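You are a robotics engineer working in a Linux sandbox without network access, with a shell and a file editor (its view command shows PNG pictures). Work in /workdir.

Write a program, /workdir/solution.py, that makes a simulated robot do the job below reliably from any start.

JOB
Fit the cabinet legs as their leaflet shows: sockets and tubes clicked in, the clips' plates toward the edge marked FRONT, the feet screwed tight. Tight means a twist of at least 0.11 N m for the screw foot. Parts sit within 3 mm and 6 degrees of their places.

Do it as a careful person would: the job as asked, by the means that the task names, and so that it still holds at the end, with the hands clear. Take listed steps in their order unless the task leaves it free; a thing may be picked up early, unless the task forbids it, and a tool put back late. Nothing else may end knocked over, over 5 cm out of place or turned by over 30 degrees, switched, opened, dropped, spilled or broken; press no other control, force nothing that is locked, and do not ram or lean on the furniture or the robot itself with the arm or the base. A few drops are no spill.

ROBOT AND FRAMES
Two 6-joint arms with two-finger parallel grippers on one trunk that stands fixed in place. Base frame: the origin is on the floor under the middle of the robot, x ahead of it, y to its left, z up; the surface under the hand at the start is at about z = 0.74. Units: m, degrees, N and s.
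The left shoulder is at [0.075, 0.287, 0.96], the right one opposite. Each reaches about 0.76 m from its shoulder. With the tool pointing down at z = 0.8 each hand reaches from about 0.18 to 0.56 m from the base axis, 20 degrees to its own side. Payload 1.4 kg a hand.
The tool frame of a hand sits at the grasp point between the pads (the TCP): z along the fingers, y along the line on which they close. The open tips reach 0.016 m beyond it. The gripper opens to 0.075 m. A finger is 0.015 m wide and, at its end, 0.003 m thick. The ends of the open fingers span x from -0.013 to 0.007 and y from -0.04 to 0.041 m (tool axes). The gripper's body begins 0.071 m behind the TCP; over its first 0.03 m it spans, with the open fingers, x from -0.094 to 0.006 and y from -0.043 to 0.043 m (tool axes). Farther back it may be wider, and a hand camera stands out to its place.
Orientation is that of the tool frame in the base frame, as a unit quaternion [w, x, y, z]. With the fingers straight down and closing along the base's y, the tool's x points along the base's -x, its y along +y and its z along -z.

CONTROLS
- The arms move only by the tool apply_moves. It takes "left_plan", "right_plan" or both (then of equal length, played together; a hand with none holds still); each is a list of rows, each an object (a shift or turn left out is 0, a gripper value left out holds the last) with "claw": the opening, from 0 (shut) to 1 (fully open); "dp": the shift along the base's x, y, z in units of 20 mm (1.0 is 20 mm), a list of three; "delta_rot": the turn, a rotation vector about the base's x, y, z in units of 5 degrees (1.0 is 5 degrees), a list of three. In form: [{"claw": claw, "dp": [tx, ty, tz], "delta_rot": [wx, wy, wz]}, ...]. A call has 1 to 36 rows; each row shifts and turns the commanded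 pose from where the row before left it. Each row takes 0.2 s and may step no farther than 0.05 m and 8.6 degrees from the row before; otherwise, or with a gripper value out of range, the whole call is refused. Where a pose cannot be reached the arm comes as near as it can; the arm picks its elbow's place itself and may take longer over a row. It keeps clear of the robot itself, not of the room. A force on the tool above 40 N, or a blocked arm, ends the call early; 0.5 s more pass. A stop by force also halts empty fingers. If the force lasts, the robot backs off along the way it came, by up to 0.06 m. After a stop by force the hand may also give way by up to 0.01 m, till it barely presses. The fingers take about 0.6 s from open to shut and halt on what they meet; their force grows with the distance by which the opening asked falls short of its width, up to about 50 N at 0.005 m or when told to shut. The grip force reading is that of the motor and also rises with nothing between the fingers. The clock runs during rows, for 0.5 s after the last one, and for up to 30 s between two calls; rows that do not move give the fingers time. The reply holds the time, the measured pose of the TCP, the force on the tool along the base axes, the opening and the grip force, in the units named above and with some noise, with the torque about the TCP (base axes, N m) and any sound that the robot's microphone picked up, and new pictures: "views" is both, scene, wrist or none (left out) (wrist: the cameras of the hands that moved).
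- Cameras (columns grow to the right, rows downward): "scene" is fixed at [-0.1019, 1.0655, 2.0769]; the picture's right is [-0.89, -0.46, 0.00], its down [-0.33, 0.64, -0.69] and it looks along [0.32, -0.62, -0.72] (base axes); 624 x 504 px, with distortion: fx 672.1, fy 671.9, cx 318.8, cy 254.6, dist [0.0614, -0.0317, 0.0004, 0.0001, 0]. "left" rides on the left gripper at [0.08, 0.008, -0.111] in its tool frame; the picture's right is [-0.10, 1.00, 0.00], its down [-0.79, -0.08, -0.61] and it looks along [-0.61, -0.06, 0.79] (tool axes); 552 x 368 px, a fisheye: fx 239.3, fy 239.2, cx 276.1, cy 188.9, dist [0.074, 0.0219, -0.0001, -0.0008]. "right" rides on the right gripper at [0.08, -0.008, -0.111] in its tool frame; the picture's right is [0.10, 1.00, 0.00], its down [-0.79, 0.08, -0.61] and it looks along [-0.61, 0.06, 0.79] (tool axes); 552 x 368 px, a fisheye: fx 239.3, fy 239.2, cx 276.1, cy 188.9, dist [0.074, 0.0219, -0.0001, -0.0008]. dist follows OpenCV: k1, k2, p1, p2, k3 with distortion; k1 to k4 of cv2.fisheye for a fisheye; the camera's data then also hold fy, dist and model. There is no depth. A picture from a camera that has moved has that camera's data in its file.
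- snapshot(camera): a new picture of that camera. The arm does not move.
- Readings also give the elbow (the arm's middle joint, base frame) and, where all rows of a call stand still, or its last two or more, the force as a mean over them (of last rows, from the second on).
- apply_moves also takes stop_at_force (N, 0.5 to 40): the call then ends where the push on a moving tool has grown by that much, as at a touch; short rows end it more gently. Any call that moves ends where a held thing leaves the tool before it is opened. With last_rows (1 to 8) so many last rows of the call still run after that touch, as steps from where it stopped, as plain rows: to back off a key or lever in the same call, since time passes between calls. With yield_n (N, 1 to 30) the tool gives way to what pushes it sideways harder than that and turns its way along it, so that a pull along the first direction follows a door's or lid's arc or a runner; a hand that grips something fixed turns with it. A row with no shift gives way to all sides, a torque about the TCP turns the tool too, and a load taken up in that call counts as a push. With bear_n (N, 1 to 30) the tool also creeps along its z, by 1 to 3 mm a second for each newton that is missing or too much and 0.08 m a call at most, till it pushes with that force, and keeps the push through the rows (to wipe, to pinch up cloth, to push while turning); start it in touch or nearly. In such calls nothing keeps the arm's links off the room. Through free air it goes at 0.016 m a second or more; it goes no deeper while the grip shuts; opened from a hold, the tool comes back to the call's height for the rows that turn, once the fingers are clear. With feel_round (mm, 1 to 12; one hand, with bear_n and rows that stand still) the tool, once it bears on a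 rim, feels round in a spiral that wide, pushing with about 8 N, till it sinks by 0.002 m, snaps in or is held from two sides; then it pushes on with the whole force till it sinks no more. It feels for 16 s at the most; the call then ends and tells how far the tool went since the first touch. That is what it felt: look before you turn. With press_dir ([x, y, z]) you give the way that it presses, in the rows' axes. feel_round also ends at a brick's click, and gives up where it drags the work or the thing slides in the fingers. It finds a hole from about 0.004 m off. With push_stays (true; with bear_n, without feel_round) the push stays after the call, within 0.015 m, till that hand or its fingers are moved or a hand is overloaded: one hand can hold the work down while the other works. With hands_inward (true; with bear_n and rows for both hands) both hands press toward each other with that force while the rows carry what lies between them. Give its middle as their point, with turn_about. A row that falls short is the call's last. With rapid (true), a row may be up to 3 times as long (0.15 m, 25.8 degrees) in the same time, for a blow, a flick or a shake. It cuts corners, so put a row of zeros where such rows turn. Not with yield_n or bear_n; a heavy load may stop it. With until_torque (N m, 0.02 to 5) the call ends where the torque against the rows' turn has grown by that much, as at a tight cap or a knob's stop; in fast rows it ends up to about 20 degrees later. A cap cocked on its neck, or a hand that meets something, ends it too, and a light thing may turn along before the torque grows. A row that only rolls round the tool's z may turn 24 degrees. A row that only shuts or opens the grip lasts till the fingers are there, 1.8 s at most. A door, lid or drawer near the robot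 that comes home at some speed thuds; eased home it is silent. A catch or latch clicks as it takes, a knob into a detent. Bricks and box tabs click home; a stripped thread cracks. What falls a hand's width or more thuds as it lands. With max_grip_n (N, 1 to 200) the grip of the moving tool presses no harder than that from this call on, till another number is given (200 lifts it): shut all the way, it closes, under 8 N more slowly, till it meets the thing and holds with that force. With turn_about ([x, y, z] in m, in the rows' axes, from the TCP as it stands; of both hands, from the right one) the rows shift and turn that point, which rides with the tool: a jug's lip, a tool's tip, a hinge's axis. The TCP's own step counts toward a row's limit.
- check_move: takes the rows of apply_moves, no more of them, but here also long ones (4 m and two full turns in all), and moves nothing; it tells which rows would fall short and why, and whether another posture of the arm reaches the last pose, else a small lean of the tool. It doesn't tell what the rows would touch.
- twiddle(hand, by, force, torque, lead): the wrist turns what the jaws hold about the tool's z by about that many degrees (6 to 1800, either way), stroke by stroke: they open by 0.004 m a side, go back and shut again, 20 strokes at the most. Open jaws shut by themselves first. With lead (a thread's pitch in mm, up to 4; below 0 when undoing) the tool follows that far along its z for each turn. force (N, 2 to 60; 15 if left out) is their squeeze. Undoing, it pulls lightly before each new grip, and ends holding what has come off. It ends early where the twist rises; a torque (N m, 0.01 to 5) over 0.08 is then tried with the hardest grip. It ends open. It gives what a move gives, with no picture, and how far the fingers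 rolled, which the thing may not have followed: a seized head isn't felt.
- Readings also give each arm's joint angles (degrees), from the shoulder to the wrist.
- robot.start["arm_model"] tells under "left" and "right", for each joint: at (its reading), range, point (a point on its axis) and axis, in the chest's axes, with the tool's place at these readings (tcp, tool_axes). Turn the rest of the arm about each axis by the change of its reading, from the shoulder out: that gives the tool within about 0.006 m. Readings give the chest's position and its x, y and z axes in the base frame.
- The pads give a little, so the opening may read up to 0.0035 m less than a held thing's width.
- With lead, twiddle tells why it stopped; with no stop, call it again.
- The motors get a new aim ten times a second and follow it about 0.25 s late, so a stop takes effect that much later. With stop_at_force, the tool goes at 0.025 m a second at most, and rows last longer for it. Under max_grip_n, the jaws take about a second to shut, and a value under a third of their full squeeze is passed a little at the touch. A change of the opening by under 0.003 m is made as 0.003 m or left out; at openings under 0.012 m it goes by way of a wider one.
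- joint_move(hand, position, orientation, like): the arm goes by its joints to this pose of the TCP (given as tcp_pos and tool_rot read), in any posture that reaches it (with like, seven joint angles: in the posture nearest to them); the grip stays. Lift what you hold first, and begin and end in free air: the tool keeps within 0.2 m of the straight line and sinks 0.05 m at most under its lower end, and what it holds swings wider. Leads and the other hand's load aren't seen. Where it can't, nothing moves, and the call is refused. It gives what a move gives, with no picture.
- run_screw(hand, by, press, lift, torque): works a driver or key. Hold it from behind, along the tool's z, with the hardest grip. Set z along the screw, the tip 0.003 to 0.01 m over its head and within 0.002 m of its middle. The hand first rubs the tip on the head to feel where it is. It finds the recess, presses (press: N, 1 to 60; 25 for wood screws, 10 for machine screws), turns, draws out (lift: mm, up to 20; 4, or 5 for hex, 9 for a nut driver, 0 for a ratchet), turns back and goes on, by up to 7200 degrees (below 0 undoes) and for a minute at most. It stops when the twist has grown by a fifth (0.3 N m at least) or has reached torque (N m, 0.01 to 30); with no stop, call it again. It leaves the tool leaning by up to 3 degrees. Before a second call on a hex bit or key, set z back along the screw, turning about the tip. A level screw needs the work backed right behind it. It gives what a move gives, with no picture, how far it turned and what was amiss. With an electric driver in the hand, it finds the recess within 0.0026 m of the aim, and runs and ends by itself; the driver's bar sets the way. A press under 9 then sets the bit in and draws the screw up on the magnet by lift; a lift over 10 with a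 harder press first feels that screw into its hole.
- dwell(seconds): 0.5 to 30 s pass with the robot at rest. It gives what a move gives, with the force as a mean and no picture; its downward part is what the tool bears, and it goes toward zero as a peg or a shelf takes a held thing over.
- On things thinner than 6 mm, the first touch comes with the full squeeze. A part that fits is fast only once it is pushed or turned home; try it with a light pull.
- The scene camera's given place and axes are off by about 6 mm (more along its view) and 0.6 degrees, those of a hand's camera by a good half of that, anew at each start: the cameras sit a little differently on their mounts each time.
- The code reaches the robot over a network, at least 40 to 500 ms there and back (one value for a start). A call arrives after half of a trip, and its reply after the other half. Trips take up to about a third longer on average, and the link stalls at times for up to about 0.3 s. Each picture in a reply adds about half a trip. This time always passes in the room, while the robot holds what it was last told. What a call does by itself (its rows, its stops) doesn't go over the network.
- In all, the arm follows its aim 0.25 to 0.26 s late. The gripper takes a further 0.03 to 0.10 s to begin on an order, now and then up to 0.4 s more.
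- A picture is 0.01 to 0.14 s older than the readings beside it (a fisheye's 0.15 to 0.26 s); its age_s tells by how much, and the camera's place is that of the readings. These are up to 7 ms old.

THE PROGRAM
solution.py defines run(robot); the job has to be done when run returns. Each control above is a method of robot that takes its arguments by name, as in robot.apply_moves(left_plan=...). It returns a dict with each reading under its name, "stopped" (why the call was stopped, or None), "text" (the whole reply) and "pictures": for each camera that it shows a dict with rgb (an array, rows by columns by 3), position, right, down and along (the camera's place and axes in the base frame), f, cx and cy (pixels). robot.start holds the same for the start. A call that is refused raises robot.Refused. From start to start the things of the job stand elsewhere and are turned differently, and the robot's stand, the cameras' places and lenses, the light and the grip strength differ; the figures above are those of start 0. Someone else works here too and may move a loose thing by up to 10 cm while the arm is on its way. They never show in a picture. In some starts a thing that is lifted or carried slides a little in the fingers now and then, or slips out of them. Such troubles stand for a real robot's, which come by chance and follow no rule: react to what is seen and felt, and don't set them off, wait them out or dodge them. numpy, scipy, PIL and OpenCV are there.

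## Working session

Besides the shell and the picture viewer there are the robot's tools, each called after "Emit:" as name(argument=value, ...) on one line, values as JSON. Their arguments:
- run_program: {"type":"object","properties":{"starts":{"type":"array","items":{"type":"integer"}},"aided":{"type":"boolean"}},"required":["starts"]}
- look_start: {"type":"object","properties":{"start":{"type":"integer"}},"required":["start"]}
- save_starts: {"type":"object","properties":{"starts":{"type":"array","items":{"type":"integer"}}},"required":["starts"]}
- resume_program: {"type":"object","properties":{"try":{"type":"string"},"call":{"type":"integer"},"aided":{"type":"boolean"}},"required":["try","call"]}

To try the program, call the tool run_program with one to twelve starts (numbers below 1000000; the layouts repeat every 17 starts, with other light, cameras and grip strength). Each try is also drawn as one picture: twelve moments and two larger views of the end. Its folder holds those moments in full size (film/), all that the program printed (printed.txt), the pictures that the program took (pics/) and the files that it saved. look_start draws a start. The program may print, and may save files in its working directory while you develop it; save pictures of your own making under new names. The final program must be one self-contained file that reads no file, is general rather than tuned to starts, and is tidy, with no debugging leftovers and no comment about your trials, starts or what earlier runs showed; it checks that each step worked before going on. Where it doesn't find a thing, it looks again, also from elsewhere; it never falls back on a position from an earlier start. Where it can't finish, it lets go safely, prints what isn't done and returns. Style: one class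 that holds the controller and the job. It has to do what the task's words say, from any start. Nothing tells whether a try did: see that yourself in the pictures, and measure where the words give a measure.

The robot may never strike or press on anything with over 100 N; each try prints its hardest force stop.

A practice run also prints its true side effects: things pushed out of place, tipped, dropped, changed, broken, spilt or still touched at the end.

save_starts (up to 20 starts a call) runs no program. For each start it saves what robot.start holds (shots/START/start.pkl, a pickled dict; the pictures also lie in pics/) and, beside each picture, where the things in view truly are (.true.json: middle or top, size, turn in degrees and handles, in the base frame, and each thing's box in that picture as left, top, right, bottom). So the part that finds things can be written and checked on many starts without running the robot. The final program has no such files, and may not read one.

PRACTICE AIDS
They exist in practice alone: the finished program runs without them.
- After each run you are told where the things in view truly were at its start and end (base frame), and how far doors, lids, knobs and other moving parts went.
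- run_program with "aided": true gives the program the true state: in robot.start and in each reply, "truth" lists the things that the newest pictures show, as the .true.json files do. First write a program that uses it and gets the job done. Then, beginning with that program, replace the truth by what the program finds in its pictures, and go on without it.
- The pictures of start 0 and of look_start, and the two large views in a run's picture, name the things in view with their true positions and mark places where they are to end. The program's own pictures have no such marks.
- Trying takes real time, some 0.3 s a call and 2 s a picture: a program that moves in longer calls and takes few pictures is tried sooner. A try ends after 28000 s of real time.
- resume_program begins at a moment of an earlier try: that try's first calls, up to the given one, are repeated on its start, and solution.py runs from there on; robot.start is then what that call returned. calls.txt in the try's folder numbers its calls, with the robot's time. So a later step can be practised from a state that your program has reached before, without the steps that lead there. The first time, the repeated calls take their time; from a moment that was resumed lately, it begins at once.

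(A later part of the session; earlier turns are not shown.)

```bash
cd /workdir && sed -n 1060,1480p solution.py
```

```text
    def fit(self, things, views, spread, about=None, others=(), span=6, within=1.0, either=False):
        """The rigid move that best lays the things' outlines on the pictures' edges, and the share of them
        that then lie on an edge. The spread says how far it may shift and turn, in the given frame.
        Besides, all edges may lie a little in or out, and each of several pictures a little aside.
        With either, a thing may also be paler than its ground, as in its own shadow."""
        about = frame(things[0].pose[:3, 3]) if about is None else about
        spread = np.concatenate([spread, [0.25], np.full(2 * len(views), 0.8 * (len(views) > 1))]) + 1e-9
        x, support, hessian = np.zeros(len(spread)), 0.0, np.diag(spread ** -2)
        for spans in ((span, span / 2 + 1), (3, 2, 2)):
            move = about @ twist(x[:6]) @ inverse(about)
            moved = [SimpleNamespace(kind=thing.kind, pose=move @ thing.pose) for thing in things]
            contours = [(i, COLOUR[thing.kind], *self.contour(view, thing, moved + list(others)))
                        for i, view in enumerate(views) for thing in moved]
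            near = [np.linalg.norm(contour[2][:, :2] - about[:2, 3], axis=1) < within for contour in contours]
            contours = [(i, colour, *(a[k] for a in arrays)) for (i, colour, *arrays), k in zip(contours, near)
                        if k.sum() > 3]
            for width in spans if contours else ():
                moves = about @ twist(x[:6] + np.vstack([np.zeros(6), 1e-5 * np.eye(6)])) @ inverse(move @ about)
                hessian, gradient, met = np.diag(spread ** -2), -x / spread ** 2, []
                for i, colour, points, normals, inner in contours:
                    view, jacobian = views[i], np.zeros((len(points), len(x)))
                    pixels = project(view.lens, apply(inverse(view.pose) @ moves, points))
                    jacobian[:, :6] = ((pixels[1:] - pixels[0]) * normals).sum(-1).T / 1e-5
                    jacobian[:, 6], jacobian[:, 7 + 2 * i:9 + 2 * i] = ~inner, normals
                    pixels = pixels[0] + (jacobian[:, 6:] @ x[6:])[:, None] * normals
                    offsets, strength = edge_offsets(view.edges[colour], pixels, normals, width, either)
                    if inner.any():
                        offsets[inner], strength[inner] = edge_offsets(view.edges["light"], pixels[inner],
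                                                                       normals[inner], width)
                    strength = np.clip(strength / 0.25, 0, 1)
                    weight = strength ** 2 / (1 + (3 * offsets / width) ** 2) ** 2
                    hessian += jacobian.T @ (weight[:, None] * jacobian)
                    gradient += jacobian.T @ (weight * offsets)
                    met.append(strength * np.exp(-0.5 * (offsets / 0.7) ** 2))
                x = x + np.linalg.solve(hessian, gradient)
                support = np.concatenate(met).sum() / (sum(map(len, met)) + 10)
        return about @ twist(x[:6]) @ inverse(about), support

    def match(self, thing, views, spread, about=None, either=False):
        """Moves a thing to where the pictures show it, if need be from some way off; tells how well it fits there."""
        others = self.things(but=thing)
        move, support = self.fit([thing], views, spread, about, others, 5, either=either)
        if support < 0.55:
            move, support = max((move, support), self.fit([thing], views, 2.5 * np.array(spread), about, others, 14),
                                key=lambda result: result[1])
        if support > 0.3:
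            thing.pose = move @ thing.pose
        return support

    def refine(self, thing, views, others=(), lean=0.03):
        """Fits a loose thing to the pictures that show it best; tells how well it fits."""
        views = self.best_views(views, thing, 8)
        middle = frame(apply(thing.pose, SURFACES[thing.kind].mean(0)))
        heading_counts = thing.kind in ("clip", "block") or abs(thing.pose[2, 2]) < 0.95
        move, support = self.fit([thing], views, [0.005, 0.005, 0.001, lean, lean, 0.15 * heading_counts], middle,
                                 [other for other in others if other is not thing])
        thing.pose, thing.support = move @ thing.pose, support * min(1.0, len(views) / 3)
        return thing.support

    def votes(self, views):
        """For each point, the share of the pictures that show each colour there, and the pictures' weight."""
        total, weight = np.zeros(SPACE.shape[:-1] + (len(COLOURS),), np.float32), np.zeros(SPACE.shape[:-1], np.float32)
        for view in views:
            near = self.worth(view, SPACE[:, :, 0])[0] + self.worth(view, SPACE[:, :, -1])[0] > 0.2
            worth, pixels = self.worth(view, SPACE[near])
            total[near] += worth[..., None] / 255 * sample(view.masks, pixels)
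            weight[near] += worth
        return total / (weight[..., None] + 0.05), weight

    def map_table(self, votes, weight):
        """Works out the table's outline from where its colour shows at its height."""
        green = ndimage.binary_opening((votes[:, :, 0, -1] > 0.6) & (weight[:, :, 0] > 0.5), iterations=2)
        self.table = ConvexHull(MAP[green][:, :2]).equations

    def on_table(self, points):
        """How far inside the table's outline points lie."""
        return -(points[..., :2] @ self.table[:, :2].T + self.table[:, 2]).max(-1)

    def proposals(self, kind, votes):
        """Poses in which a thing's shape matches the votes for its colour, the best first."""
        filled = np.clip((votes[..., COLOURS.index(COLOUR[kind])] - 0.45) / 0.45, 0, 1)
        filled *= self.on_table(SPACE[:, :, :1]) > -0.005
        half = int(np.ptp(SURFACES[kind], axis=0).max() * 0.75 / CELL) + 3
        cells = CELL * (np.moveaxis(np.mgrid[-half:half + 1, -half:half + 1, :SPACE.shape[2]], 0, -1) + UP / 2)
        over = distance(SOLIDS["panel"], apply(inverse(self.panel), SPACE[:, :, 1])) < 0
        filled[over] = np.pad(filled[over][:, 3:-1] * 0.4 + filled[over][:, 4:] * 0.6, ((0, 0), (0, 4)))
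        found = []
        for rest, count in RESTS[kind]:
            poses, scores = turn(z=np.arange(count) * 2 * np.pi / count) @ rest, []
            for pose in poses:
                depth = distance(SOLIDS[kind], apply(inverse(pose), cells))
                inside, shell = depth < 0, (depth > 0.004) & (depth < 0.011)
                kernel = (inside / inside.sum() - 0.8 * shell / shell.sum()).astype(np.float32)
                scores.append(sum(cv2.filter2D(filled[:, :, z], -1, kernel[:, :, z])
                                  for z in np.flatnonzero(kernel.any((0, 1)))))
            scores = np.array(scores)
            peaks = (scores == ndimage.maximum_filter(scores, (max(count // 3, 1), 7, 7), mode="wrap")) & (scores > 0.45)
            for i, a, b in np.argwhere(peaks):
                place = SPACE[a, b, 0, :2].astype(float)
                found.append(SimpleNamespace(kind=kind, pose=shift(*place, PANEL_TOP if over[a, b] else TABLE) @ poses[i], score=scores[i, a, b]))
        return sorted(found, key=lambda thing: -thing.score)

    def overlap(self, a, b):
        """Whether two things would lie in each other."""
        if np.linalg.norm(a.pose[:3, 3] - b.pose[:3, 3]) > 0.25:
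            return False
        if {a.kind, b.kind} == {"foot", "block"}:
            foot, block = (a, b) if a.kind == "foot" else (b, a)
            return distance(SOLIDS["block"], apply(inverse(block.pose) @ foot.pose, [0, 0, 0.031])) < 0
        return any(distance(SOLIDS[p.kind], apply(inverse(p.pose) @ q.pose, CORES[q.kind])).min() < -0.003
                   for p, q in ((a, b), (b, a)))

    def missing(self, kind):
        present = self.things() + [load for load in self.held.values() if load]
        return COUNTS[kind] - sum(thing.kind == kind for thing in present)

    def find_things(self, views, votes):
        """Adds the missing things that the pictures show to the loose ones."""
        def fits_in(thing):
            return self.missing(thing.kind) and not any(self.overlap(thing, other) for other in self.things())

        old = len(self.loose)
        for kinds in (["block"], ORDER):
            found = [thing for kind in filter(self.missing, kinds)
                     for thing in list(filter(fits_in, self.proposals(kind, votes)))[:120]]
            for least in (0.55, 0.4):
                found = [thing for thing in found if fits_in(thing) and self.refine(thing, views, self.things()) > 0.25]
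                for thing in sorted(found, key=lambda thing: -thing.support):
                    if thing.support > least and fits_in(thing):
                        self.loose.append(thing)
        for thing in self.loose[old:]:
            self.refine(thing, views, self.things(), lean=0.06)
            if thing.kind == "socket":
                self.find_pegs(thing, self.best_views(views, thing, 20), self.things())

    def find_pegs(self, socket, views, others, trust=0.0):
        """Turns a socket about its axis to where the pictures show its pegs, or leaves it if they show
        them less plainly than it is trusted."""
        turns, scores = np.arange(-45, 45, 1.5) * DEG, []
        for angle in turns:
            trial, met = SimpleNamespace(kind="socket", pose=socket.pose @ turn(z=angle)), [np.zeros(5)]
            for view in views:
                points, normals, _ = self.contour(view, trial, [other for other in others if other is not socket], True)
                if len(points):
                    offsets, strength = edge_offsets(view.edges["grey"], self.worth(view, points)[1], normals, 2)
                    met.append(np.clip(strength / 0.25, 0, 1) * np.exp(-0.5 * offsets ** 2))
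            scores.append(np.concatenate(met).mean())
        scores = ndimage.gaussian_filter1d(scores, 1.0, mode="wrap")
        socket.pose = socket.pose @ turn(z=turns[np.argmax(scores + trust * np.exp(-0.5 * (turns / (7 * DEG)) ** 2))])

    def map_heights(self, votes, weight):
        """Maps the pale things that are not part of the job, and all that the pictures have not shown to be free."""
        white, green = votes[..., COLOURS.index("white")], votes[..., COLOURS.index("green")]
        known = np.any([distance(SOLIDS[thing.kind], apply(inverse(thing.pose), SPACE[:, :, :10:3])).min(2)
                        < (0.012 if thing.kind in PARTS else 0.025) for thing in self.things()], axis=0)
        unknown = ~known & (self.on_table(MAP) > 0.01)
        tops = (((white > 0.55) & (green < 0.2) & (weight > 0.8))[:, :, :13] * np.arange(1, 14)).max(2) * unknown
        labels, _ = ndimage.label(ndimage.binary_closing(tops > 0, iterations=2))
        large = (labels > 0) & (np.bincount(labels.ravel())[labels] > 14)
        heights = TABLE + large * (CELL * ndimage.maximum_filter(tops, 7) + 0.018)
        hidden = ((green[:, :, 0] < 0.3) & unknown) | (weight[:, :, 0] < 0.2)
        hidden = ndimage.binary_opening(np.pad(hidden, 8, "edge"), np.ones((13, 13)))[8:-8, 8:-8]
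        heights[hidden] = np.where(MAP[hidden][:, 0] > self.panel[0, 3] + 0.12, 1.05, 0.83)
        self.set_heights(heights)

    def track_panel(self, views, others=()):
        """Follows the loose panel, with what is fitted to it; gives its pose as the pictures show it, or None."""
        panel = self.panel
        for span in (9, 4):
            move, support = self.fit(self.assembly(panel), views, [0.008, 0.008, 0.002, 0.007, 0.007, 0.04],
                                     others=self.loose + list(others), span=span)
            panel = move @ panel
        if support < 0.4:
            return None
        self.panel = shift(*panel[:2, 3], PANEL_TOP) @ turn(z=heading(panel))
        return panel

    def regain_panel(self, views, votes):
        """Finds the panel by its colour after it has been moved; tells whether it did."""
        white = (votes[:, :, 3, COLOURS.index("white")] > 0.5).astype(np.float32)
        cells = CELL * np.moveaxis(np.mgrid[-45:46, -45:46, -1:0], 0, -1)[:, :, 0]
        before, guesses = self.panel, []
        far = np.linalg.norm(MAP - before[:3, 3], axis=-1)
        for yaw in heading(before) + np.arange(-88, 89, 2) * DEG:
            depth = distance(SOLIDS["panel"], apply(turn(z=-yaw), cells))
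            scores = cv2.filter2D(white, -1, (depth <= 0) * 1.0 - (depth > 0) * (depth < 0.015)) * (far < 0.25)
            place = MAP.reshape(-1, 3)[(scores - 200 * far).argmax()]
            guesses.append((scores.max() - 20 * abs(yaw - heading(before)), shift(*place[:2], PANEL_TOP) @ turn(z=yaw)))
        for _, self.panel in sorted(guesses, key=lambda guess: -guess[0])[:5]:
            if self.track_panel(views) is not None:
                return True
        self.panel = before
        return False

    def notice(self, view):
        """Gives up the loose things in whose place a picture shows the bare table."""
        for thing in list(self.loose):
            middle = SURFACES[thing.kind].mean(0)
            worth, pixels = self.worth(view, apply(thing.pose, CORES[thing.kind] * 0.8 + 0.2 * middle))
            colours = dict(zip(COLOURS, worth / 255 @ sample(view.masks, pixels) / (worth.sum() + 1e-6)))
            if worth.mean() > 0.5 and colours[COLOUR[thing.kind]] < 0.15 and colours["green"] > 0.7:
                self.forget(thing)

    def forget(self, thing):
        self.loose = [other for other in self.loose if other is not thing]
        self.doubtful = thing.pose[:3, 3]

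    def search(self):
        """Looks over the table, first where something was lost, till all things are placed again."""
        place, self.doubtful, views = self.doubtful, None, []
        for radius, count in ((0.17, 6), (0.3, 5), (1.0, 9)):
            ground = MAP[::6, ::6].reshape(-1, 3)
            ground = ground[(self.on_table(ground) > 0) & (np.linalg.norm(ground - place, axis=1) < radius)
                            & (np.abs(ground[:, 1] - self.middle()) < 0.55) & (ground[:, 0] < 0.74)]
            for hand in [HANDS[int(place[1] < -0.02)]] if radius < 0.2 else HANDS:
                near = ground[np.linalg.norm(ground - ARM_BASE[hand], axis=1) < 0.72]
                views += self.look_around(hand, near, count, views) if len(near) else []
            votes, _ = self.votes(views)
            if (self.best_views(views, self.things()[0], 1) and self.track_panel(views) is None
                    and not self.regain_panel(views, votes) and radius < 1):
                continue
            for thing in list(self.loose):
                trial = SimpleNamespace(kind=thing.kind, pose=thing.pose)
                if len(self.best_views(views, thing, 3)) == 3:
                    if self.refine(trial, views, self.things(but=thing)) > 0.4:
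                        thing.pose = trial.pose
                    else:
                        self.forget(thing)
            self.find_things(views, votes)
            self.doubtful = None
            if not any(map(self.missing, ORDER)):
                return

    # ------------------------------------------------------------ planning grasps

    def seat(self, kind, leg):
        """A part's place in the panel's frame."""
        return shift(*LEGS[leg], PARTS[kind].seat)

    def screened(self, hand, tools):
        """Whether the robot's stand comes between the hand's camera and its work at these poses."""
        work, eye = tools[..., None, :3, 3], apply(tools, self.mount(hand)[None, :3, 3]) + RISE * UP
        along = np.linspace(0.3, 1, 10)
        return (distance(ROBOT_STAND, work + along[:, None] * (eye - work)) < 0.045 - 0.035 * along).any(-1)

    def strain(self, hand, tools, gap, things, rise=RISE):
        """How awkward it is to work at each pose and to rise from it; inf where that cannot be done.
        Plans keep a margin that a hand may use up once it has its part, and shun poses that have failed."""
        cost, margin = np.full(len(tools), np.inf), 0.3 if self.held[hand] else 1.0
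        reach = np.minimum(self.reach(hand, tools), self.reach(hand, shift(z=rise) @ tools))
        able = np.flatnonzero((reach > margin * 3 * DEG) & (tools[:, 2, 2] < -0.4))
        if len(able):
            able = able[self.clearance(hand, tools[able], gap, things) > margin * 0.0015]
        if len(able):
            room = self.clearance(hand, shift(z=0.007) @ tools[able], gap, things)
            cost[able] = ((np.maximum(0.012 - room, 0) / 0.005) ** 2
                          + (np.maximum(12 * DEG - reach[able], 0) / 0.1) ** 2
                          + 1 + tools[able, 2, 2] + 4 * self.screened(hand, tools[able]))
        for pose in self.mishaps[hand]:
            cost += 1.5 * np.exp(-(((tools - pose)[:, :3] * [2, 2, 2, 25]) ** 2).sum((1, 2)))
        return cost

    def fitting_strain(self, hand, kind, leg, grasps, things, leans=None):
        """The same for fitting a part in each grasp."""
        part, tools = PARTS[kind], self.panel @ self.seat(kind, leg) @ grasps
        lean, (least, best, most) = np.arctan2(-tools[:, 2, 0], -tools[:, 2, 2]), np.multiply(leans or part.leans, DEG)
        cost, able = np.full(len(tools), np.inf), (lean > least) & (lean < most)
        cost[able] = self.strain(hand, tools[able], part.width + SLACK, things, part.entry + 0.022)
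        arm = link_frames(hand, np.nan_to_num(backward(hand, tools)))[3][:, :3, 3] - tools[:, :3, 3]
        slant = 1 - unit(arm)[:, 2]
        return cost + ((lean - best) / (22 * DEG)) ** 2 + 4 * slant + 150 * slant ** 2 * (kind != "foot")

    def family_strains(self, kind, strain):
        """For each hand and family of grasps, the least of what strain(hand, grasps) gives."""
        grasps, families = GRASPS[kind]
        least = np.full((2, families.max() + 1), np.inf)
        for row, hand in zip(least, HANDS):
            np.minimum.at(row, families, strain(hand, grasps))
        return least

    def stations(self, kind, count):
        """Free places where a part could be put down, for the other hand or for a new grasp."""
        places = self.random.uniform([0.22, self.middle() - 0.4, TABLE], [0.56, self.middle() + 0.35, TABLE], (600, 3))
        places[::2] = apply(self.panel, self.random.uniform([-0.075, -0.08, 0], [0.075, 0.08, 0], (300, 3)))
        ring = apply(turn(z=np.arange(8) * np.pi / 4), [[0.04, 0, 0.018], [0.02, 0, 0.018], [0.055, 0, 0.018]])
        room = self.room(places[:, None] + ring.reshape(-1, 3), self.things()).min(1)
        places = places[(room > 0.012) & (self.on_table(places) > 0.07)][:count]
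        rests = [rest for rest, _ in RESTS[kind] if apply(rest, SURFACES[kind])[:, 2].min() < 0.001]
        if all(thing.pose[2, 2] > 0.95 for thing in self.loose if thing.kind == kind):
            rests = rests[:1]
        return np.array([frame(place) @ turn(z=self.random.uniform(-np.pi, np.pi)) @ rests[i % 3 and i % len(rests)]
                         for i, place in enumerate(places)]).reshape(-1, 4, 4)

    def plan(self, kind, leg, count):
        """Chooses the part, hand and grasp that lead best to a leg's seat, by way of stations if need be."""
        (grasps, families), gap = GRASPS[kind], PARTS[kind].width + SLACK
        stations, things, best = self.stations(kind, count), self.things(), None
        handling = np.array([self.family_strains(kind, lambda hand, g: self.strain(hand, pose @ g, gap, things))
                             for pose in stations]).reshape(-1, 2, families.max() + 1)
        for thing in [thing for thing in self.loose if thing.kind == kind]:
            others = self.things(but=thing)
            holding = fitting = self.family_strains(kind, lambda hand, g: self.fitting_strain(hand, kind, leg, g, others))
            for _ in range(4):
                onward = (handling + holding).min((1, 2)) + np.where(stations[:, 2, 2] > 0.95, 2.0, 4.0)
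                holding = np.minimum(fitting, (handling + onward[:, None, None]).min(0, initial=np.inf))
            for hand, later in zip(HANDS, holding):
                cost = self.strain(hand, thing.pose @ grasps, gap, others) + later[families]
                if cost.min() < (best.cost if best else np.inf):
                    best = SimpleNamespace(cost=cost.min(), thing=thing, hand=hand, grasp=grasps[cost.argmin()],
                                           stations=stations, onward=onward)
        return best

    def picking_strain(self, thing, pose):
        """How awkward the best grasp of a loose part would be if it lay in this pose."""
        tools, others = pose @ GRASPS[thing.kind][0], self.things(but=thing)
        return min(self.strain(hand, tools, PARTS[thing.kind].width + SLACK, others).min() for hand in HANDS)

    def plan_nudge(self, thing):
        """A hand and the two ends of a stroke of its shut fingers that pushes a part to a roomier place, or None."""
        points, others, best = apply(thing.pose, SURFACES[thing.kind]), self.things(but=thing), (np.inf, None)
        middle, low = points.mean(0), points[:, 2].min() + 0.008
        points[:, 2], middle[2] = np.maximum(points[:, 2], low), low
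        for angle, length in itertools.product(np.arange(24) * 15 * DEG, (0.015, 0.03, 0.05, 0.08)):
            way = rotation(angle * UP)[:, 0]
            swept = points + length * np.linspace(0.3, 1, 4)[:, None, None] * way
            if self.room(swept, others).min() < 0.002 or self.on_table(middle + length * way) < 0.04:
                continue
            inward = length * way[0] * np.sign(0.4 - middle[0])
            after = min(self.picking_strain(thing, shift(*length * way) @ thing.pose), 15 if inward > 0 else np.inf)
            after += self.random.random() - 60 * inward
            play = self.random.uniform(0.005, 0.02, (300, 1))
            starts = (frame(middle - way * (((middle - points) @ way).max() + play))
                      @ turn(*self.random.normal(0, 0.4, (2, 300))) @ turn(z=self.random.uniform(-3, 3, 300))
                      @ FINGERS_DOWN @ shift(z=-FINGER[0, 0]))
            ends = frame(way * (play + length)) @ starts
            for hand in HANDS if after < best[0] else ():
                cost = after + self.strain(hand, starts, 0, self.things()) + self.strain(hand, ends, 0, others)
                if cost.min() < best[0]:
                    best = cost.min(), (hand, starts[cost.argmin()], ends[cost.argmin()])
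        return best[1]

    def alike(self, kind):
        """The turns after which a part looks the same."""
        return turn(z=np.arange(PARTS[kind].symmetry) * 2 * np.pi / PARTS[kind].symmetry)

    def best_fitting(self, hand, leg):
        """The cost of fitting the held part as it is held, and the turn about its axis that is best for it."""
        load = self.held[hand]
        turns = self.alike(load.kind)
        cost = self.fitting_strain(hand, load.kind, leg, turns @ inverse(load.grasp), self.things())
        return cost.min(), turns[cost.argmin()]

    def best_stations(self, hand, stations, onwards):
        """Costs and poses for putting the held part down, the best first."""
        load = self.held[hand]
        turns, choices = self.alike(load.kind), []
        for pose, onward in zip(stations, np.minimum(onwards, 50)):
            cost = self.strain(hand, pose @ turns @ inverse(load.grasp), PARTS[load.kind].width + SLACK, self.things())
            if np.isfinite(cost.min()):
                choices.append((cost.min() + onward, pose @ turns[cost.argmin()]))
        return sorted(choices, key=lambda choice: choice[0])

    def longest_stroke(self, leg):
        """The hand that can turn a foot farthest in one go, and the grasps that it passes through, clockwise."""
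        part, best = PARTS["foot"], (0, None, None)
        others = [thing for thing in self.things() if thing.kind != "foot" or not self.at_leg(thing, leg)]
        for hand, lean in itertools.product(HANDS, np.arange(-10, 51, 10) * DEG):
            grasps = tool_pose(part.height * UP, -STROKE_STEP * np.arange(90), lean) @ shift(-0.001, 0, -part.beyond)
            strain = self.strain(hand, self.panel @ self.seat("foot", leg) @ grasps, part.width + SLACK, others, 0.05)
            for limit in (1.0, 2.5, 10.0):
                runs, _ = ndimage.label(strain < limit)
                run = np.flatnonzero(runs == 1 + np.bincount(runs, minlength=2)[1:].argmax())[:30]
                worth = (len(run) - 3) * np.cos(lean) ** 2 / limit
                if worth > best[0]:
                    best = worth, hand, grasps[run]
        return best[1:]

    def at_leg(self, thing, leg):
        return np.linalg.norm(apply(inverse(self.panel), thing.pose[:3, 3])[:2] - LEGS[leg]) < 0.01

    # ------------------------------------------------------------ handling parts

    def holding(self, hand, kind):
        return abs(self.gap(hand) - PARTS[kind].width + 0.001) < 0.0035 and self.reply[hand + "_gripper_force"] > 3

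    def between_pads(self, kind, grasp):
        """The frame at the pads' touch on a held part: y the way they close, z along the part."""
        axis = unit(grasp[:3, 2] * [1, 0, 1])
        return frame(apply(grasp, PARTS[kind].height * UP) * [1, 0, 1], np.c_[np.cross([0, 1, 0], axis), [0, 1, 0], axis])

    def take(self, hand, thing):
        """Shuts the fingers on a part, which centres it between them; tells whether they hold it."""
        self.grip(hand, PARTS[thing.kind].grip)
        grasp = inverse(self.tool(hand)) @ thing.pose
        pads = self.between_pads(thing.kind, grasp)
        grasp = frame(pads[:3, 3], aligning(grasp[:3, 2], pads[:3, 2]) @ grasp[:3, :3])
        if self.holding(hand, thing.kind):
            self.held[hand] = SimpleNamespace(kind=thing.kind, grasp=grasp @ shift(z=-PARTS[thing.kind].height))
        return self.held[hand] is not None

    def let_go(self, hand, kind):
        self.open(hand, PARTS[kind].width + SLACK)
        self.rise(hand, 0.07 if kind == "clip" else RISE)

    def carried(self, hand, view):
        return SimpleNamespace(kind=self.held[hand].kind, pose=view.tool @ self.held[hand].grasp)

    def measure_load(self, hand, view, pegs=False, either=False):
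        """Measures how a part sits in the fingers; tells whether the picture shows it there."""
        load, part = self.held[hand], self.carried(hand, view)
        spread = [0.0015, 0.001, 0.0015, 0.008, 0.04, 0.06 * (load.kind == "clip")]
        support = self.match(part, [view], spread, view.tool @ self.between_pads(load.kind, load.grasp), either)
        if support > 0.35:
            if load.kind == "socket" and pegs:
                self.find_pegs(part, [view], self.things(), 0.12)
            load.grasp = inverse(view.tool) @ part.pose
        return support > 0.35

    def still_held(self, hand):
        """Tells whether the hand has its part; if that has slipped out, the hand draws back."""
```

```bash
cd /workdir && sed -n 1480,1939p solution.py
```

```text
        """Tells whether the hand has its part; if that has slipped out, the hand draws back."""
        if self.held[hand] and not self.holding(hand, self.held[hand].kind):
            self.doubtful = self.tool(hand)[:3, 3] * [1, 1, 0] + TABLE * UP
            self.held[hand] = None
            self.rise(hand)
            self.open(hand)
        return self.held[hand] is not None

    def glances(self, hand):
        """Yields a picture and, if that will not do, another when the arm has had time to come to rest."""
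        yield self.look(hand)
        self.call("dwell", seconds=1.5)
        yield self.look(hand)

    def lower(self, hand, goal):
        """Brings the open fingers down round a part; tells whether they got there."""
        self.settle(hand, shift(z=0.025) @ goal, 0.0012)
        self.glide(hand, goal, step=0.007)
        return np.linalg.norm(self.tool(hand)[:3, 3] - goal[:3, 3]) < 0.0045

    def rise(self, hand, height=RISE):
        if not self.glide(hand, shift(z=height) @ self.tool(hand)):
            self.trim(hand)

    def pick(self, plan):
        """Picks up a loose part and measures it in the fingers; tells whether the hand has it."""
        hand, thing = plan.hand, plan.thing
        self.open(hand, PARTS[thing.kind].width + SLACK)
        if not self.travel(hand, shift(z=RISE) @ thing.pose @ plan.grasp):
            return False
        turning = 0.1 * (thing.kind == "clip" or abs(thing.pose[2, 2]) < 0.95)
        screened = self.screened(hand, thing.pose @ plan.grasp)
        for view in self.glances(hand):
            support = self.match(thing, [view], [0.003, 0.003, 0.0007, 0.005, 0.005, turning])
            if support > 0.35 or screened:
                self.notice(view)
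                break
        else:
            self.forget(thing)
        if self.doubtful is not None:
            return False
        if not (self.lower(hand, thing.pose @ plan.grasp) and self.take(hand, thing)):
            self.let_go(hand, thing.kind)
            self.forget(thing)
            return False
        self.loose = [other for other in self.loose if other is not thing]
        self.rise(hand)
        if self.still_held(hand) and not any(self.measure_load(hand, view, pegs=True) or screened
                                             for view in self.glances(hand)):
            self.glide(hand, shift(z=0.002) @ thing.pose @ plan.grasp, step=0.004)
            self.let_go(hand, thing.kind)
            self.forget(thing)
        return self.held[hand] is not None

    def nudge(self, thing):
        """Pushes a part that cannot be grasped where it lies aside with the shut fingers."""
        stroke = self.plan_nudge(thing)
        if stroke is None:
            return
        hand, start, end = stroke
        self.grip(hand, 15)
        if self.travel(hand, shift(z=RISE) @ start):
            if self.lower(hand, start):
                self.glide(hand, end, step=0.004)
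                self.glide(hand, frame(0.006 * unit((start - end)[:3, 3])) @ self.tool(hand))
            self.rise(hand)
            self.forget(thing)

    def carry(self, hand, pose):
        """Takes the held part to a pose; tells whether it got there."""
        arrived = self.travel(hand, pose @ inverse(self.held[hand].grasp))
        return self.still_held(hand) and arrived

    def put_down(self, hand, pose):
        """Sets the held part down in this pose; tells whether it stands there."""
        kind = self.held[hand].kind
        if not self.carry(hand, shift(z=0.02) @ pose):
            return False
        self.measure_load(hand, self.look(hand))
        goal = pose @ inverse(self.held[hand].grasp)
        self.settle(hand, shift(z=0.005) @ goal, 0.0012)
        self.glide(hand, shift(z=-0.002) @ goal, step=0.003)
        if not self.still_held(hand):
            return False
        self.loose.append(SimpleNamespace(kind=kind, pose=pose))
        self.let_go(hand, kind)
        return True

    def unload(self, hand):
        """Puts down what a hand still holds: at a free place if there is a way to one, else on what is under it."""
        if self.still_held(hand):
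            stations = self.stations(self.held[hand].kind, 200)
            for _, pose in self.best_stations(hand, stations, np.zeros(len(stations)))[:12]:
                if self.held[hand] and self.put_down(hand, pose):
                    return
        if self.still_held(hand):
            kind, depth = self.held[hand].kind, self.tool(hand)[2, 3] - TABLE
            self.follow(hand, [shift(z=-depth) @ self.aim[hand]], stop_at_force=15)
            self.doubtful = self.tool(hand)[:3, 3] * [1, 1, 0] + TABLE * UP
            self.let_go(hand, kind)

    # ------------------------------------------------------------ fitting parts

    def sight_leg(self, hand, leg, others=(), shaded=False):
        """Measures the held part, if any, and follows the panel, at one leg in particular.
        Gives the picture and the panel's pose as seen there, or None."""
        for view in self.glances(hand):
            if self.held[hand] and not self.measure_load(hand, view, either=shaded):
                continue
            hiding = list(others) + ([self.carried(hand, view)] if self.held[hand] else [])
            panel = self.track_panel([view], hiding)
            if panel is not None:
                move, support = self.fit(self.assembly(panel), [view], [0.0007, 0.0007, 0.0004, 0.002, 0.002, 0.002],
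                                         panel @ shift(*LEGS[leg]), self.loose + hiding, 3, 0.06)
                return SimpleNamespace(view=view, panel=move @ panel)
        self.doubtful = self.panel[:3, 3]
        return None

    def misfit(self, hand, leg):
        """Looks how high the held part is over its seat, how far off its axis, how it is turned, and how far
        aside it is if it stands on the rim."""
        seen = self.still_held(hand) and self.sight_leg(hand, leg, shaded=self.held[hand].kind == "socket")
        if not seen:
            return None
        part = self.carried(hand, seen.view)
        miss, sight = (part.pose - seen.panel @ self.seat(part.kind, leg))[:3, 3], (part.pose - seen.view.pose)[:3, 3]
        aside = miss + sight * (PARTS[part.kind].entry - miss[2]) / sight[2]
        return SimpleNamespace(height=miss[2], off=np.linalg.norm(miss[:2]), aside=aside[:2],
                               righting=seen.panel[:3, :3] @ part.pose[:3, :3].T)

    def offer(self, hand, leg, spin):
        """Sets the held part into the mouth of its place, trying the likeliest spots and turns one after another.
        Gives how it then sits, or None."""
        load, self.heard = self.held[hand], ""
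        entry, seat, pegged = PARTS[load.kind].entry, self.seat(load.kind, leg) @ spin, load.kind == "socket"
        seen = self.carry(hand, shift(z=entry + 0.015) @ self.panel @ seat) and self.sight_leg(hand, leg)
        if not seen or np.isinf(self.fitting_strain(hand, load.kind, leg, spin @ inverse(load.grasp[None]), self.things())):
            return None
        spots, drift = 0.0005 * np.moveaxis(np.mgrid[-9:10, -9:10, -2:3], 0, -1), np.zeros(2)
        likeliest = -0.001 * pegged * unit(self.tool(hand)[:3, 0] * [1, 1, 0])
        chances = np.exp(-0.5 * (((spots - likeliest) / [0.0012, 0.0012, 0.0005 * pegged + 1e-5]) ** 2).sum(-1))
        for attempt in range(14):
            *aside, twisted = spots.reshape(-1, 3)[ndimage.gaussian_filter(chances, (2, 2, 0.7)).argmax()]
            start = (shift(*aside - drift, entry + 0.003) @ seen.panel @ seat @ turn(z=twisted / PEG_CIRCLE)
                     @ inverse(load.grasp))
            self.settle(hand, start)
            self.glide(hand, shift(z=-0.011) @ start, step=0.002)
            if "snap" in self.heard:
                return SimpleNamespace(height=0.0)
            miss = self.misfit(hand, leg)
            if miss and miss.height < entry - min(entry / 4, 0.003) and miss.off < 0.004:
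                return miss
            self.rise(hand, 0.012)
            if miss is None or miss.off > 0.008:
                return None
            drift += np.clip(miss.aside - aside, -0.003, 0.003) * max(1 / (attempt + 1.5), 0.3)
            chances *= 1 - 0.9 * np.exp(-(((spots - [*miss.aside, twisted]) / 0.001) ** 2).sum(-1) ** 2)
        return None

    def press(self, hand, goal, forces):
        """Pushes the tool toward a pose harder and harder, till something clicks; gives the last force as it reads."""
        for force in forces:
            if "snap" in self.heard or self.glide(hand, goal, force, step=0.004):
                break
        return self.reply[hand + "_force"][2]

    def push_home(self, hand, leg, miss, most):
        """Slides the held part down bit by bit and pushes it home with at most so many newtons.
        Gives how far it then is over its seat."""
        kind = self.held[hand].kind
        axis = frame((self.tool(hand) @ self.held[hand].grasp)[:3, 3])
        righting = miss.righting if kind == "clip" else np.eye(3)
        goal = axis @ frame(-miss.height * UP, righting) @ inverse(axis) @ self.tool(hand)
        height, forces = miss.height, [force for force in PUSHES if force <= most]
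        while height > 0.011 and forces and forces[0] <= 24:
            stopped = self.glide(hand, shift(z=height - 0.008) @ goal, forces[0], step=0.004)
            before, height = height, (self.tool(hand) - goal)[2, 3]
            forces = [] if stopped else forces[int(before - height < 0.003):]
        force = self.press(hand, goal, [] if height > 0.011 else forces if kind in CLICKING else forces[:3])
        self.glide(hand, shift(z=0.003) @ self.tool(hand))
        if "snap" not in self.heard:
            miss = self.misfit(hand, leg)
            height = miss.height if miss else min(height, PARTS[kind].stays)
        if "snap" in self.heard or (most == PUSHES[-1] and force > 27 and height < HOME):
            self.fast.add((kind, leg))
            return 0.0
        return height

    def release(self, hand, leg, height):
        """Lets the held part go in its place and looks how it sits; one that is not far enough in is lifted off."""
        if not self.still_held(hand):
            return
        kind = self.held[hand].kind
        if height > PARTS[kind].stays:
            self.rise(hand, PARTS[kind].entry + 0.012 - height)
            self.still_held(hand)
        else:
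            self.fitted[kind, leg] = shift(z=height) @ self.seat(kind, leg)
            self.let_go(hand, kind)
            self.inspect(hand, kind, leg)

    def inspect(self, hand, kind, leg):
        """Looks how a fitted part sits; gives its pose as seen, or None."""
        seat = self.fitted.pop((kind, leg))
        seen = self.sight_leg(hand, leg, [SimpleNamespace(kind=kind, pose=self.panel @ seat)])
        if seen and self.measure_fitted(kind, leg, seat, seen.panel, [seen.view]) > 0.35:
            return seen.panel @ self.fitted[kind, leg]
        self.fitted[kind, leg] = seat
        self.unsure.add(leg)
        return None

    def measure_fitted(self, kind, leg, seat, panel, views):
        """Records how a part sits that should be at this seat; tells how well the pictures show it."""
        part, loose = SimpleNamespace(kind=kind, pose=panel @ seat), float(kind == "clip")
        support = self.match(part, views, [0.0005, 0.0005, 0.004] + [0.005 + 0.03 * loose] * 2 + [0.1 * loose])
        pose = inverse(panel) @ part.pose if support > 0.35 else seat
        self.fitted[kind, leg] = shift(*LEGS[leg], pose[2, 3]) @ turn(z=heading(pose) * loose)
        self.leaning[kind, leg] = angle_between(pose[:3, 2], UP)
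        if self.height(kind, leg) > 0.003:
            self.fast.discard((kind, leg))
        return support

    def install(self, hand, leg, spin):
        """Sets the held part into its place and, but for a foot, pushes it home. A socket, which is held aslant
        to show its pegs, gets only a moderate push in this grasp."""
        kind, grasp = self.held[hand].kind, self.held[hand].grasp
        self.fast.discard((kind, leg))
        miss = self.offer(hand, leg, spin)
        if miss and kind == "foot":
            self.release(hand, leg, miss.height)
        elif miss:
            self.release(hand, leg, self.push_home(hand, leg, miss, 18 if kind == "socket" else PUSHES[-1]))
        if self.held[hand]:
            self.mishaps[hand].append(self.panel @ self.seat(kind, leg) @ spin @ inverse(grasp))

    def reach_for(self, hand, kind, leg, grasp):
        """Brings the open fingers round a part that is in its place; gives the part's pose, or None.
        Should it have to be done again, another grasp is preferred."""
        goal = self.panel @ self.fitted[kind, leg] @ grasp
        self.mishaps[hand].append(goal)
        self.open(hand, PARTS[kind].width + SLACK)
        if not self.travel(hand, shift(z=0.07 if kind == "clip" else RISE) @ goal):
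            return None
        pose = self.inspect(hand, kind, leg)
        if pose is None or self.lower(hand, pose @ grasp):
            return pose
        self.let_go(hand, kind)
        return None

    def reseat(self, kind, leg):
        """Grips a part that is in its place but not home, from as straight above as may be, and pushes it again."""
        seat, grasps = self.fitted.pop((kind, leg)), GRASPS[kind][0]
        costs = np.array([self.fitting_strain(hand, kind, leg, grasps, self.things(), UPRIGHT) for hand in HANDS])
        side, best = np.unravel_index(costs.argmin(), costs.shape)
        hand, self.fitted[kind, leg] = HANDS[side], seat
        pose = self.reach_for(hand, kind, leg, grasps[best]) if np.isfinite(costs.min()) else None
        if pose is None:
            return
        self.heard = ""
        if not self.take(hand, SimpleNamespace(kind=kind, pose=pose)):
            self.let_go(hand, kind)
            self.unsure.add(leg)
            return
        del self.fitted[kind, leg]
        miss = self.misfit(hand, leg)
        self.release(hand, leg, self.push_home(hand, leg, miss, PUSHES[-1]) if miss else 0.002)
        self.unload(hand)

    def stroke(self, hand, tools, heights, grip, push):
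        """Grips a foot and turns it through the tool's poses, near its seat step by step till it resists.
        Gives the last step and whether it resisted; the fingers open before anything can turn it back."""
        self.settle(hand, tools[1], 0.0015)
        free, step, resistance = self.reply[hand + "_torque"][2], 1, 0.0
        self.grip(hand, grip)
        ahead = tools[2:][heights[2:] > 0.0012]
        if len(ahead) and self.holding(hand, "foot"):
            self.steer(hand, ahead, push, until_torque=0.3)
            step = np.argmin(np.linalg.norm(tools[:, :3, 1] - self.tool(hand)[:3, 1], axis=1))
        while step + 1 < len(tools) and resistance < 0.35 and self.holding(hand, "foot"):
            step += 1
            if self.steer(hand, tools[step][None], push):
                break
            resistance = max(resistance + self.reply[hand + "_torque"][2] - free - 0.1, 0)
        self.open(hand, PARTS["foot"].width + SLACK)
        return step, resistance >= 0.35

    def screw(self, leg):
        """Turns a foot stroke by stroke, till it is down and resists two grips running."""
        hand, grasps = self.longest_stroke(leg)
        foot = hand and self.reach_for(hand, "foot", leg, grasps[0])
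        if foot is None:
            return
        angles = STROKE_STEP * np.maximum(np.arange(len(grasps)) - 1, 0)
        resisted, seated = False, 0.0
        for count in range(6 + int(11 * np.pi / angles[-1])):
            height = self.height("foot", leg)
            drops = np.minimum(PITCH * angles / (2 * np.pi), max(height, 0))
            push = min(4 + 2 * count, 12) if height > THREAD - 0.0015 else 2
            step, resists = self.stroke(hand, shift(z=-drops) @ foot @ grasps, height - drops,
                                        min(15 + 1.5 * max(seated - 3, 0), 30), push)
            self.fitted["foot", leg] = self.fitted["foot", leg] @ shift(z=-drops[step])
            if self.steer(hand, shift(z=-drops[step]) @ foot @ grasps[step::-1]):
                break
            self.trim(hand)
            foot = self.inspect(hand, "foot", leg)
            if foot is None:
                break
            down = self.height("foot", leg) < 0.002
            if down and resists and resisted and angles[step] < 50 * DEG:
                self.fast.add(("foot", leg))
                break
            resisted, seated = resists, seated + down * angles[step]
        else:
            self.unsure.add(leg)
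            self.heard = ""
            self.grip(hand, PARTS["foot"].grip)
            self.press(hand, self.tool(hand), PUSHES[:-1] if self.holding(hand, "foot") else ())
            self.glide(hand, shift(z=0.003) @ self.tool(hand))
        self.let_go(hand, "foot")

    # ------------------------------------------------------------ the job

    def height(self, kind, leg):
        """How far a fitted part was last seen over its seat."""
        return self.fitted[kind, leg][2, 3] - PARTS[kind].seat

    def done(self, kind, leg):
        if (kind, leg) not in self.fitted:
            return False
        if kind != "clip":
            return (kind, leg) in self.fast
        turned = np.hypot(heading(self.fitted[kind, leg]), self.leaning.get((kind, leg), 0.0))
        return self.height(kind, leg) < 0.002 and turned < 3.5 * DEG

    def undone(self, kind):
        """The legs that still want work on a part, the farthest first."""
        legs = [leg for leg in range(COUNTS[kind]) if not self.done(kind, leg)]
        return sorted(legs, key=lambda leg: -apply(self.panel, [*LEGS[leg], 0])[0])

    def bring(self, kind, leg):
        """Picks up a part, and fits it or puts it where it can be grasped better; tells whether there was a way."""
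        plan = self.plan(kind, leg, 45) or self.plan(kind, leg, 150)
        if plan is None:
            return False
        hand = plan.hand
        if not self.pick(plan):
            self.mishaps[hand].append(plan.thing.pose @ plan.grasp)
            return True
        stations = self.best_stations(hand, plan.stations, plan.onward)
        for _ in range(2):
            cost, spin = self.best_fitting(hand, leg) if self.held[hand] else (np.inf, None)
            if cost < (stations[0][0] if stations else np.inf):
                self.install(hand, leg, spin)
            if self.held[hand] and self.doubtful is not None:
                self.search()
                stations = []
        for _, pose in stations[:8]:
            if self.held[hand]:
                self.put_down(hand, pose)
        self.unload(hand)
        return True

    def fit_all(self, kind):
        """Works on the parts of one kind till all are home; tells whether they are."""
        setbacks, self.mishaps = 0, {hand: [] for hand in HANDS}
        for _ in range(15 * COUNTS[kind]):
            if self.doubtful is not None:
                self.search()
            if self.unsure:
                self.review(sorted(self.unsure))
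                continue
            legs = self.undone(kind)
            if not legs or setbacks > 9 or self.reply["time_s"] > TIME_LIMIT:
                break
            leg = legs[setbacks % len(legs)]
            if (kind, leg) in self.fitted:
                self.screw(leg) if kind == "foot" else self.reseat(kind, leg)
                setbacks += not self.done(kind, leg)
            elif not self.bring(kind, leg):
                setbacks += 1
                cramped = [thing for thing in self.loose
                           if thing.kind == kind and self.picking_strain(thing, thing.pose) > 3 / setbacks]
                if cramped:
                    self.nudge(cramped[setbacks % len(cramped)])
                elif self.missing(kind):
                    self.doubtful = self.panel[:3, 3]
        return not self.undone(kind)

    def prepare(self):
        """Finds the panel, calibrates both arms against it, and finds the parts and what else is on the table."""
        if not self.find_panel():
            return False
        for hand in HANDS:
            if not self.calibrate(hand):
                return False
            self.survey(hand)
        for hand in HANDS * 2:
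            if self.face_front():
                break
            ends = np.vstack([apply(side, LABEL) for side in (self.panel, self.panel @ turn(z=np.pi))])
            list(self.look_around(hand, ends, 3))
        else:
            return False
        self.balance_colours()
        votes, weight = self.votes(self.views)
        self.map_table(votes, weight)
        self.find_things(self.views, votes)
        self.map_heights(votes, weight)
        self.views = []
        if any(map(self.missing, ORDER)):
            self.doubtful = self.panel[:3, 3]
        return True

    def review(self, legs):
        """Looks at legs from both sides and measures their parts anew; gives up those that are not there."""
        self.unsure = set()
        points = apply(self.panel, np.c_[LEGS[legs], [0.04] * len(legs)])
        views = [view for hand in HANDS for view in self.look_around(hand, points, 4)]
        panel = self.track_panel(views)
        if panel is None:
            self.doubtful = self.panel[:3, 3]
            return
        for leg in legs:
            topmost = True
            for kind in [kind for kind in ORDER[::-1] if (kind, leg) in self.fitted]:
                seat = self.fitted.pop((kind, leg))
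                best = self.best_views(views, SimpleNamespace(kind=kind, pose=panel @ seat), 5)
                topmost &= self.measure_fitted(kind, leg, seat, panel, best) < 0.25 and len(best) > 2
                if topmost:
                    del self.fitted[kind, leg]
                    self.fast.discard((kind, leg))
                    self.doubtful = apply(panel, seat[:3, 3])

    def leave(self):
        """Lets go of all, takes the hands clear and says what is not done."""
        for hand in HANDS:
            self.unload(hand)
            if self.gap(hand) < 0.04:
                self.open(hand)
            if not self.park(hand):
                self.rise(hand, 0.06)
                self.park(hand)
        left = [f"{kind} of the {LEG_NAMES[leg]} leg" for kind in ORDER for leg in range(COUNTS[kind])
                if not self.done(kind, leg)]
        print("Not done: " + ", ".join(left) if left else "All four legs are fitted and tight.")

    def run(self):
        try:
            if not self.prepare():
                print("The panel or its front edge was not found.")
            elif all(self.fit_all(kind) for kind in ORDER):
                self.review([0, 1, 2, 3])
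                all(self.fit_all(kind) for kind in ORDER)
        except self.robot.Refused as refusal:
            print("A call was refused:", refusal)
        self.leave()


def run(robot):
    LegFitter(robot).run()
```

```bash
cd /workdir && cat rep.py && python3 rep.py 034 | cut -c1-700
```

```text
import sys,glob,re
for d in sorted(glob.glob('/workdir/runs/%s*'%sys.argv[1])):
    try: L=open(d+'/dbg.txt').read().splitlines()
    except FileNotFoundError: continue
    out=[];
    for l in L:
        w=l.split();c=w[0]
        if w[2]=='plan': out.append(('\n  ' if not out or w[3] not in ''.join(out) else ' ')+('%s%s'%(w[3],w[4]) if not out or w[3] not in ''.join(out) else w[4])+(w[5][0]+w[7] if len(w)>7 else 'NONE'))
        elif 'MISFIT' in l: out.append('.')
        elif 'snap' in l and 'push' in l: out.append('s'+w[3])
        elif 'TURN' in l: out.append('T' if l.endswith('None') else '!')
        elif w[2]=='search': out.append('(search%s)'%c if sum('search' in o for o in out)<6 else 'S')
        else:
            for k in('LOST','PICK FAILED','UNSEEN LOAD','PANEL UNSEEN','RESEAT','no route','gone','NUDGE','SECOND LOOK'):
                if k in l: out.append('(%s%s)'%(k,c))
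            if 'STOP' in l and 'torque' not in l and 'twist' not in l: out.append('(STOP%s)'%c)
            if w[2] in('END','saved'): out.append('\n  '+l)
    print(d.split('/')[-1],''.join(out))
034_start62 
  socket1l30....(SECOND LOOK#142)(PANEL UNSEEN#143)(search#157)..(RESEAT#183).s18 0r30.s12 3r30..s12 2l50 2r30...s12
  tube1l20.s18 0l-0 0r10.s12 3l-90 3l60 3l10.s12 2r-60 2r10..s12
  clip1l-10...... 0l-0 0r10...
  foot1r30.TTTTTTTTTTT!! 0r10.TTTTTT!! 3r10..TTTTTT!! 2r10.TTTTTT!!
  #1081 2251s END {'socket': [], 'tube': [], 'clip': [], 'foot': []}
  #1081 2251s saved state cpu 185 real 2494
034_start65 
  socket2l30..s12 3r30.s18 0l30..s12 1r40.s12
  tube2l-0..s18 3l-0 3r10.s12 0l10..s18 1l-50 1r10.s12
  clip0l10..... 1l-0 1r10.....
  foot2r20.TTTTTTTTTTTT!! 3r10.TTTTTT!! 0r-0.TTTTTT!! 1r40 1r10.TTTTTT!!
  #933 1809s END {'socket': [], 'tube': [], 'clip': [], 'foot': []}
  #933 1809s saved state cpu 173 real 2047
034_start67 
  socket0r30..s12 1l30..s12 2l30.s18 3r20.s18
  tube0r20.s18 1l10.s24 2l20..s18 3l-40 3r10..s24
  clip1l10.... 0l-0 0r10..
  foot1r30.TTTTTTT!! 0r10.TTTTTT!! 3r20.TTTTTT!! 2r-10.TTTTTT!!
  #942 1857s END {'socket': [], 'tube': [], 'clip': [], 'foot': []}
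  #942 1857s saved state cpu 176 real 2182
034_start68 
  socket2l30(SECOND LOOK#87)(search#100) 2l30.s12 3r30..(RESEAT#160).s12 0r30...(RESEAT#208).s6 1l40..(RESEAT#243).s12
  tube2l20.s18 3l-0 3r10.s12 0l10.s18 1l20(SECOND LOOK#355)(UNSEEN LOAD#356)(search#371) 1l10(SECOND LOOK#380)(UNSEEN LOAD#381)(search#396) 1l10.s18
  clip0l10.... 1l10.............. 1r10...
  foot2r-0 2l20.TTTTTTTTTTTT!! 3r10.TTTTTTT!! 0r30.TTTTTT!! 1r-0.TTTTTT!!
  #1134 2130s END {'socket': [], 'tube': [], 'clip': [], 'foot': []}
  #1134 2130s saved state cpu 204 real 2388
034_start69 
  socket3r30.s12 2l30.s12 1r30..s12 0l30...s12
  tube3r30.s12 2l-0.s18 1l50 1r10.s12 0r-60(SECOND LOOK#292)(UNSEEN LOAD#293)(search#309) 0l-60 0r10.s18
  clip1r-0.... 0l10...
  foot3r10.TTTTTTT!! 2r30..TTTTTTTTTTT!! 1r10.TTTTTT!! 0r30.TTTTTT!!
  #862 2051s END {'socket': [], 'tube': [], 'clip': [], 'foot': []}
  #862 2051s saved state cpu 172 real 2291
034_start70 
  socket2r30. 3r30..s18 0l30..s18 1l30.s12
  tube2l10.s18 3r10.s12 0l10.s18 1l110 1r-40 1r10..s6
  clip0l10.......... 1l-10 1r10...
  foot2r10..TTTTTTT!! 3r-0.TTTTTT!! 0r-10.TTTTTT!! 1r-50 1r10.TTTTTT!!
  #904 1952s END {'socket': [], 'tube': [], 'clip': [], 'foot': []}
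  #904 1952s saved state cpu 182 real 2247
034_start71 
  socket0r30...s12 1l30.s18 2r30(SECOND LOOK#159)(search#172) 2r30.s6 3l30...s18
  tube0l-0 0r20...............s12 1l10.s18 2l30.s12 3l120 3r-60 3l10.s12
  clip0l-0 0r20................ 1l-10..
  foot0r20.TTTTTTTTTTTT!! 1r-0 1l10.TTTTTTTT!! 2r-0.TTTTTT!! 3r30..TTTTTT!!
  #1211 2389s END {'socket': [], 'tube': [], 'clip': [], 'foot': []}
  #1211 2389s saved state cpu 190 real 2766
```

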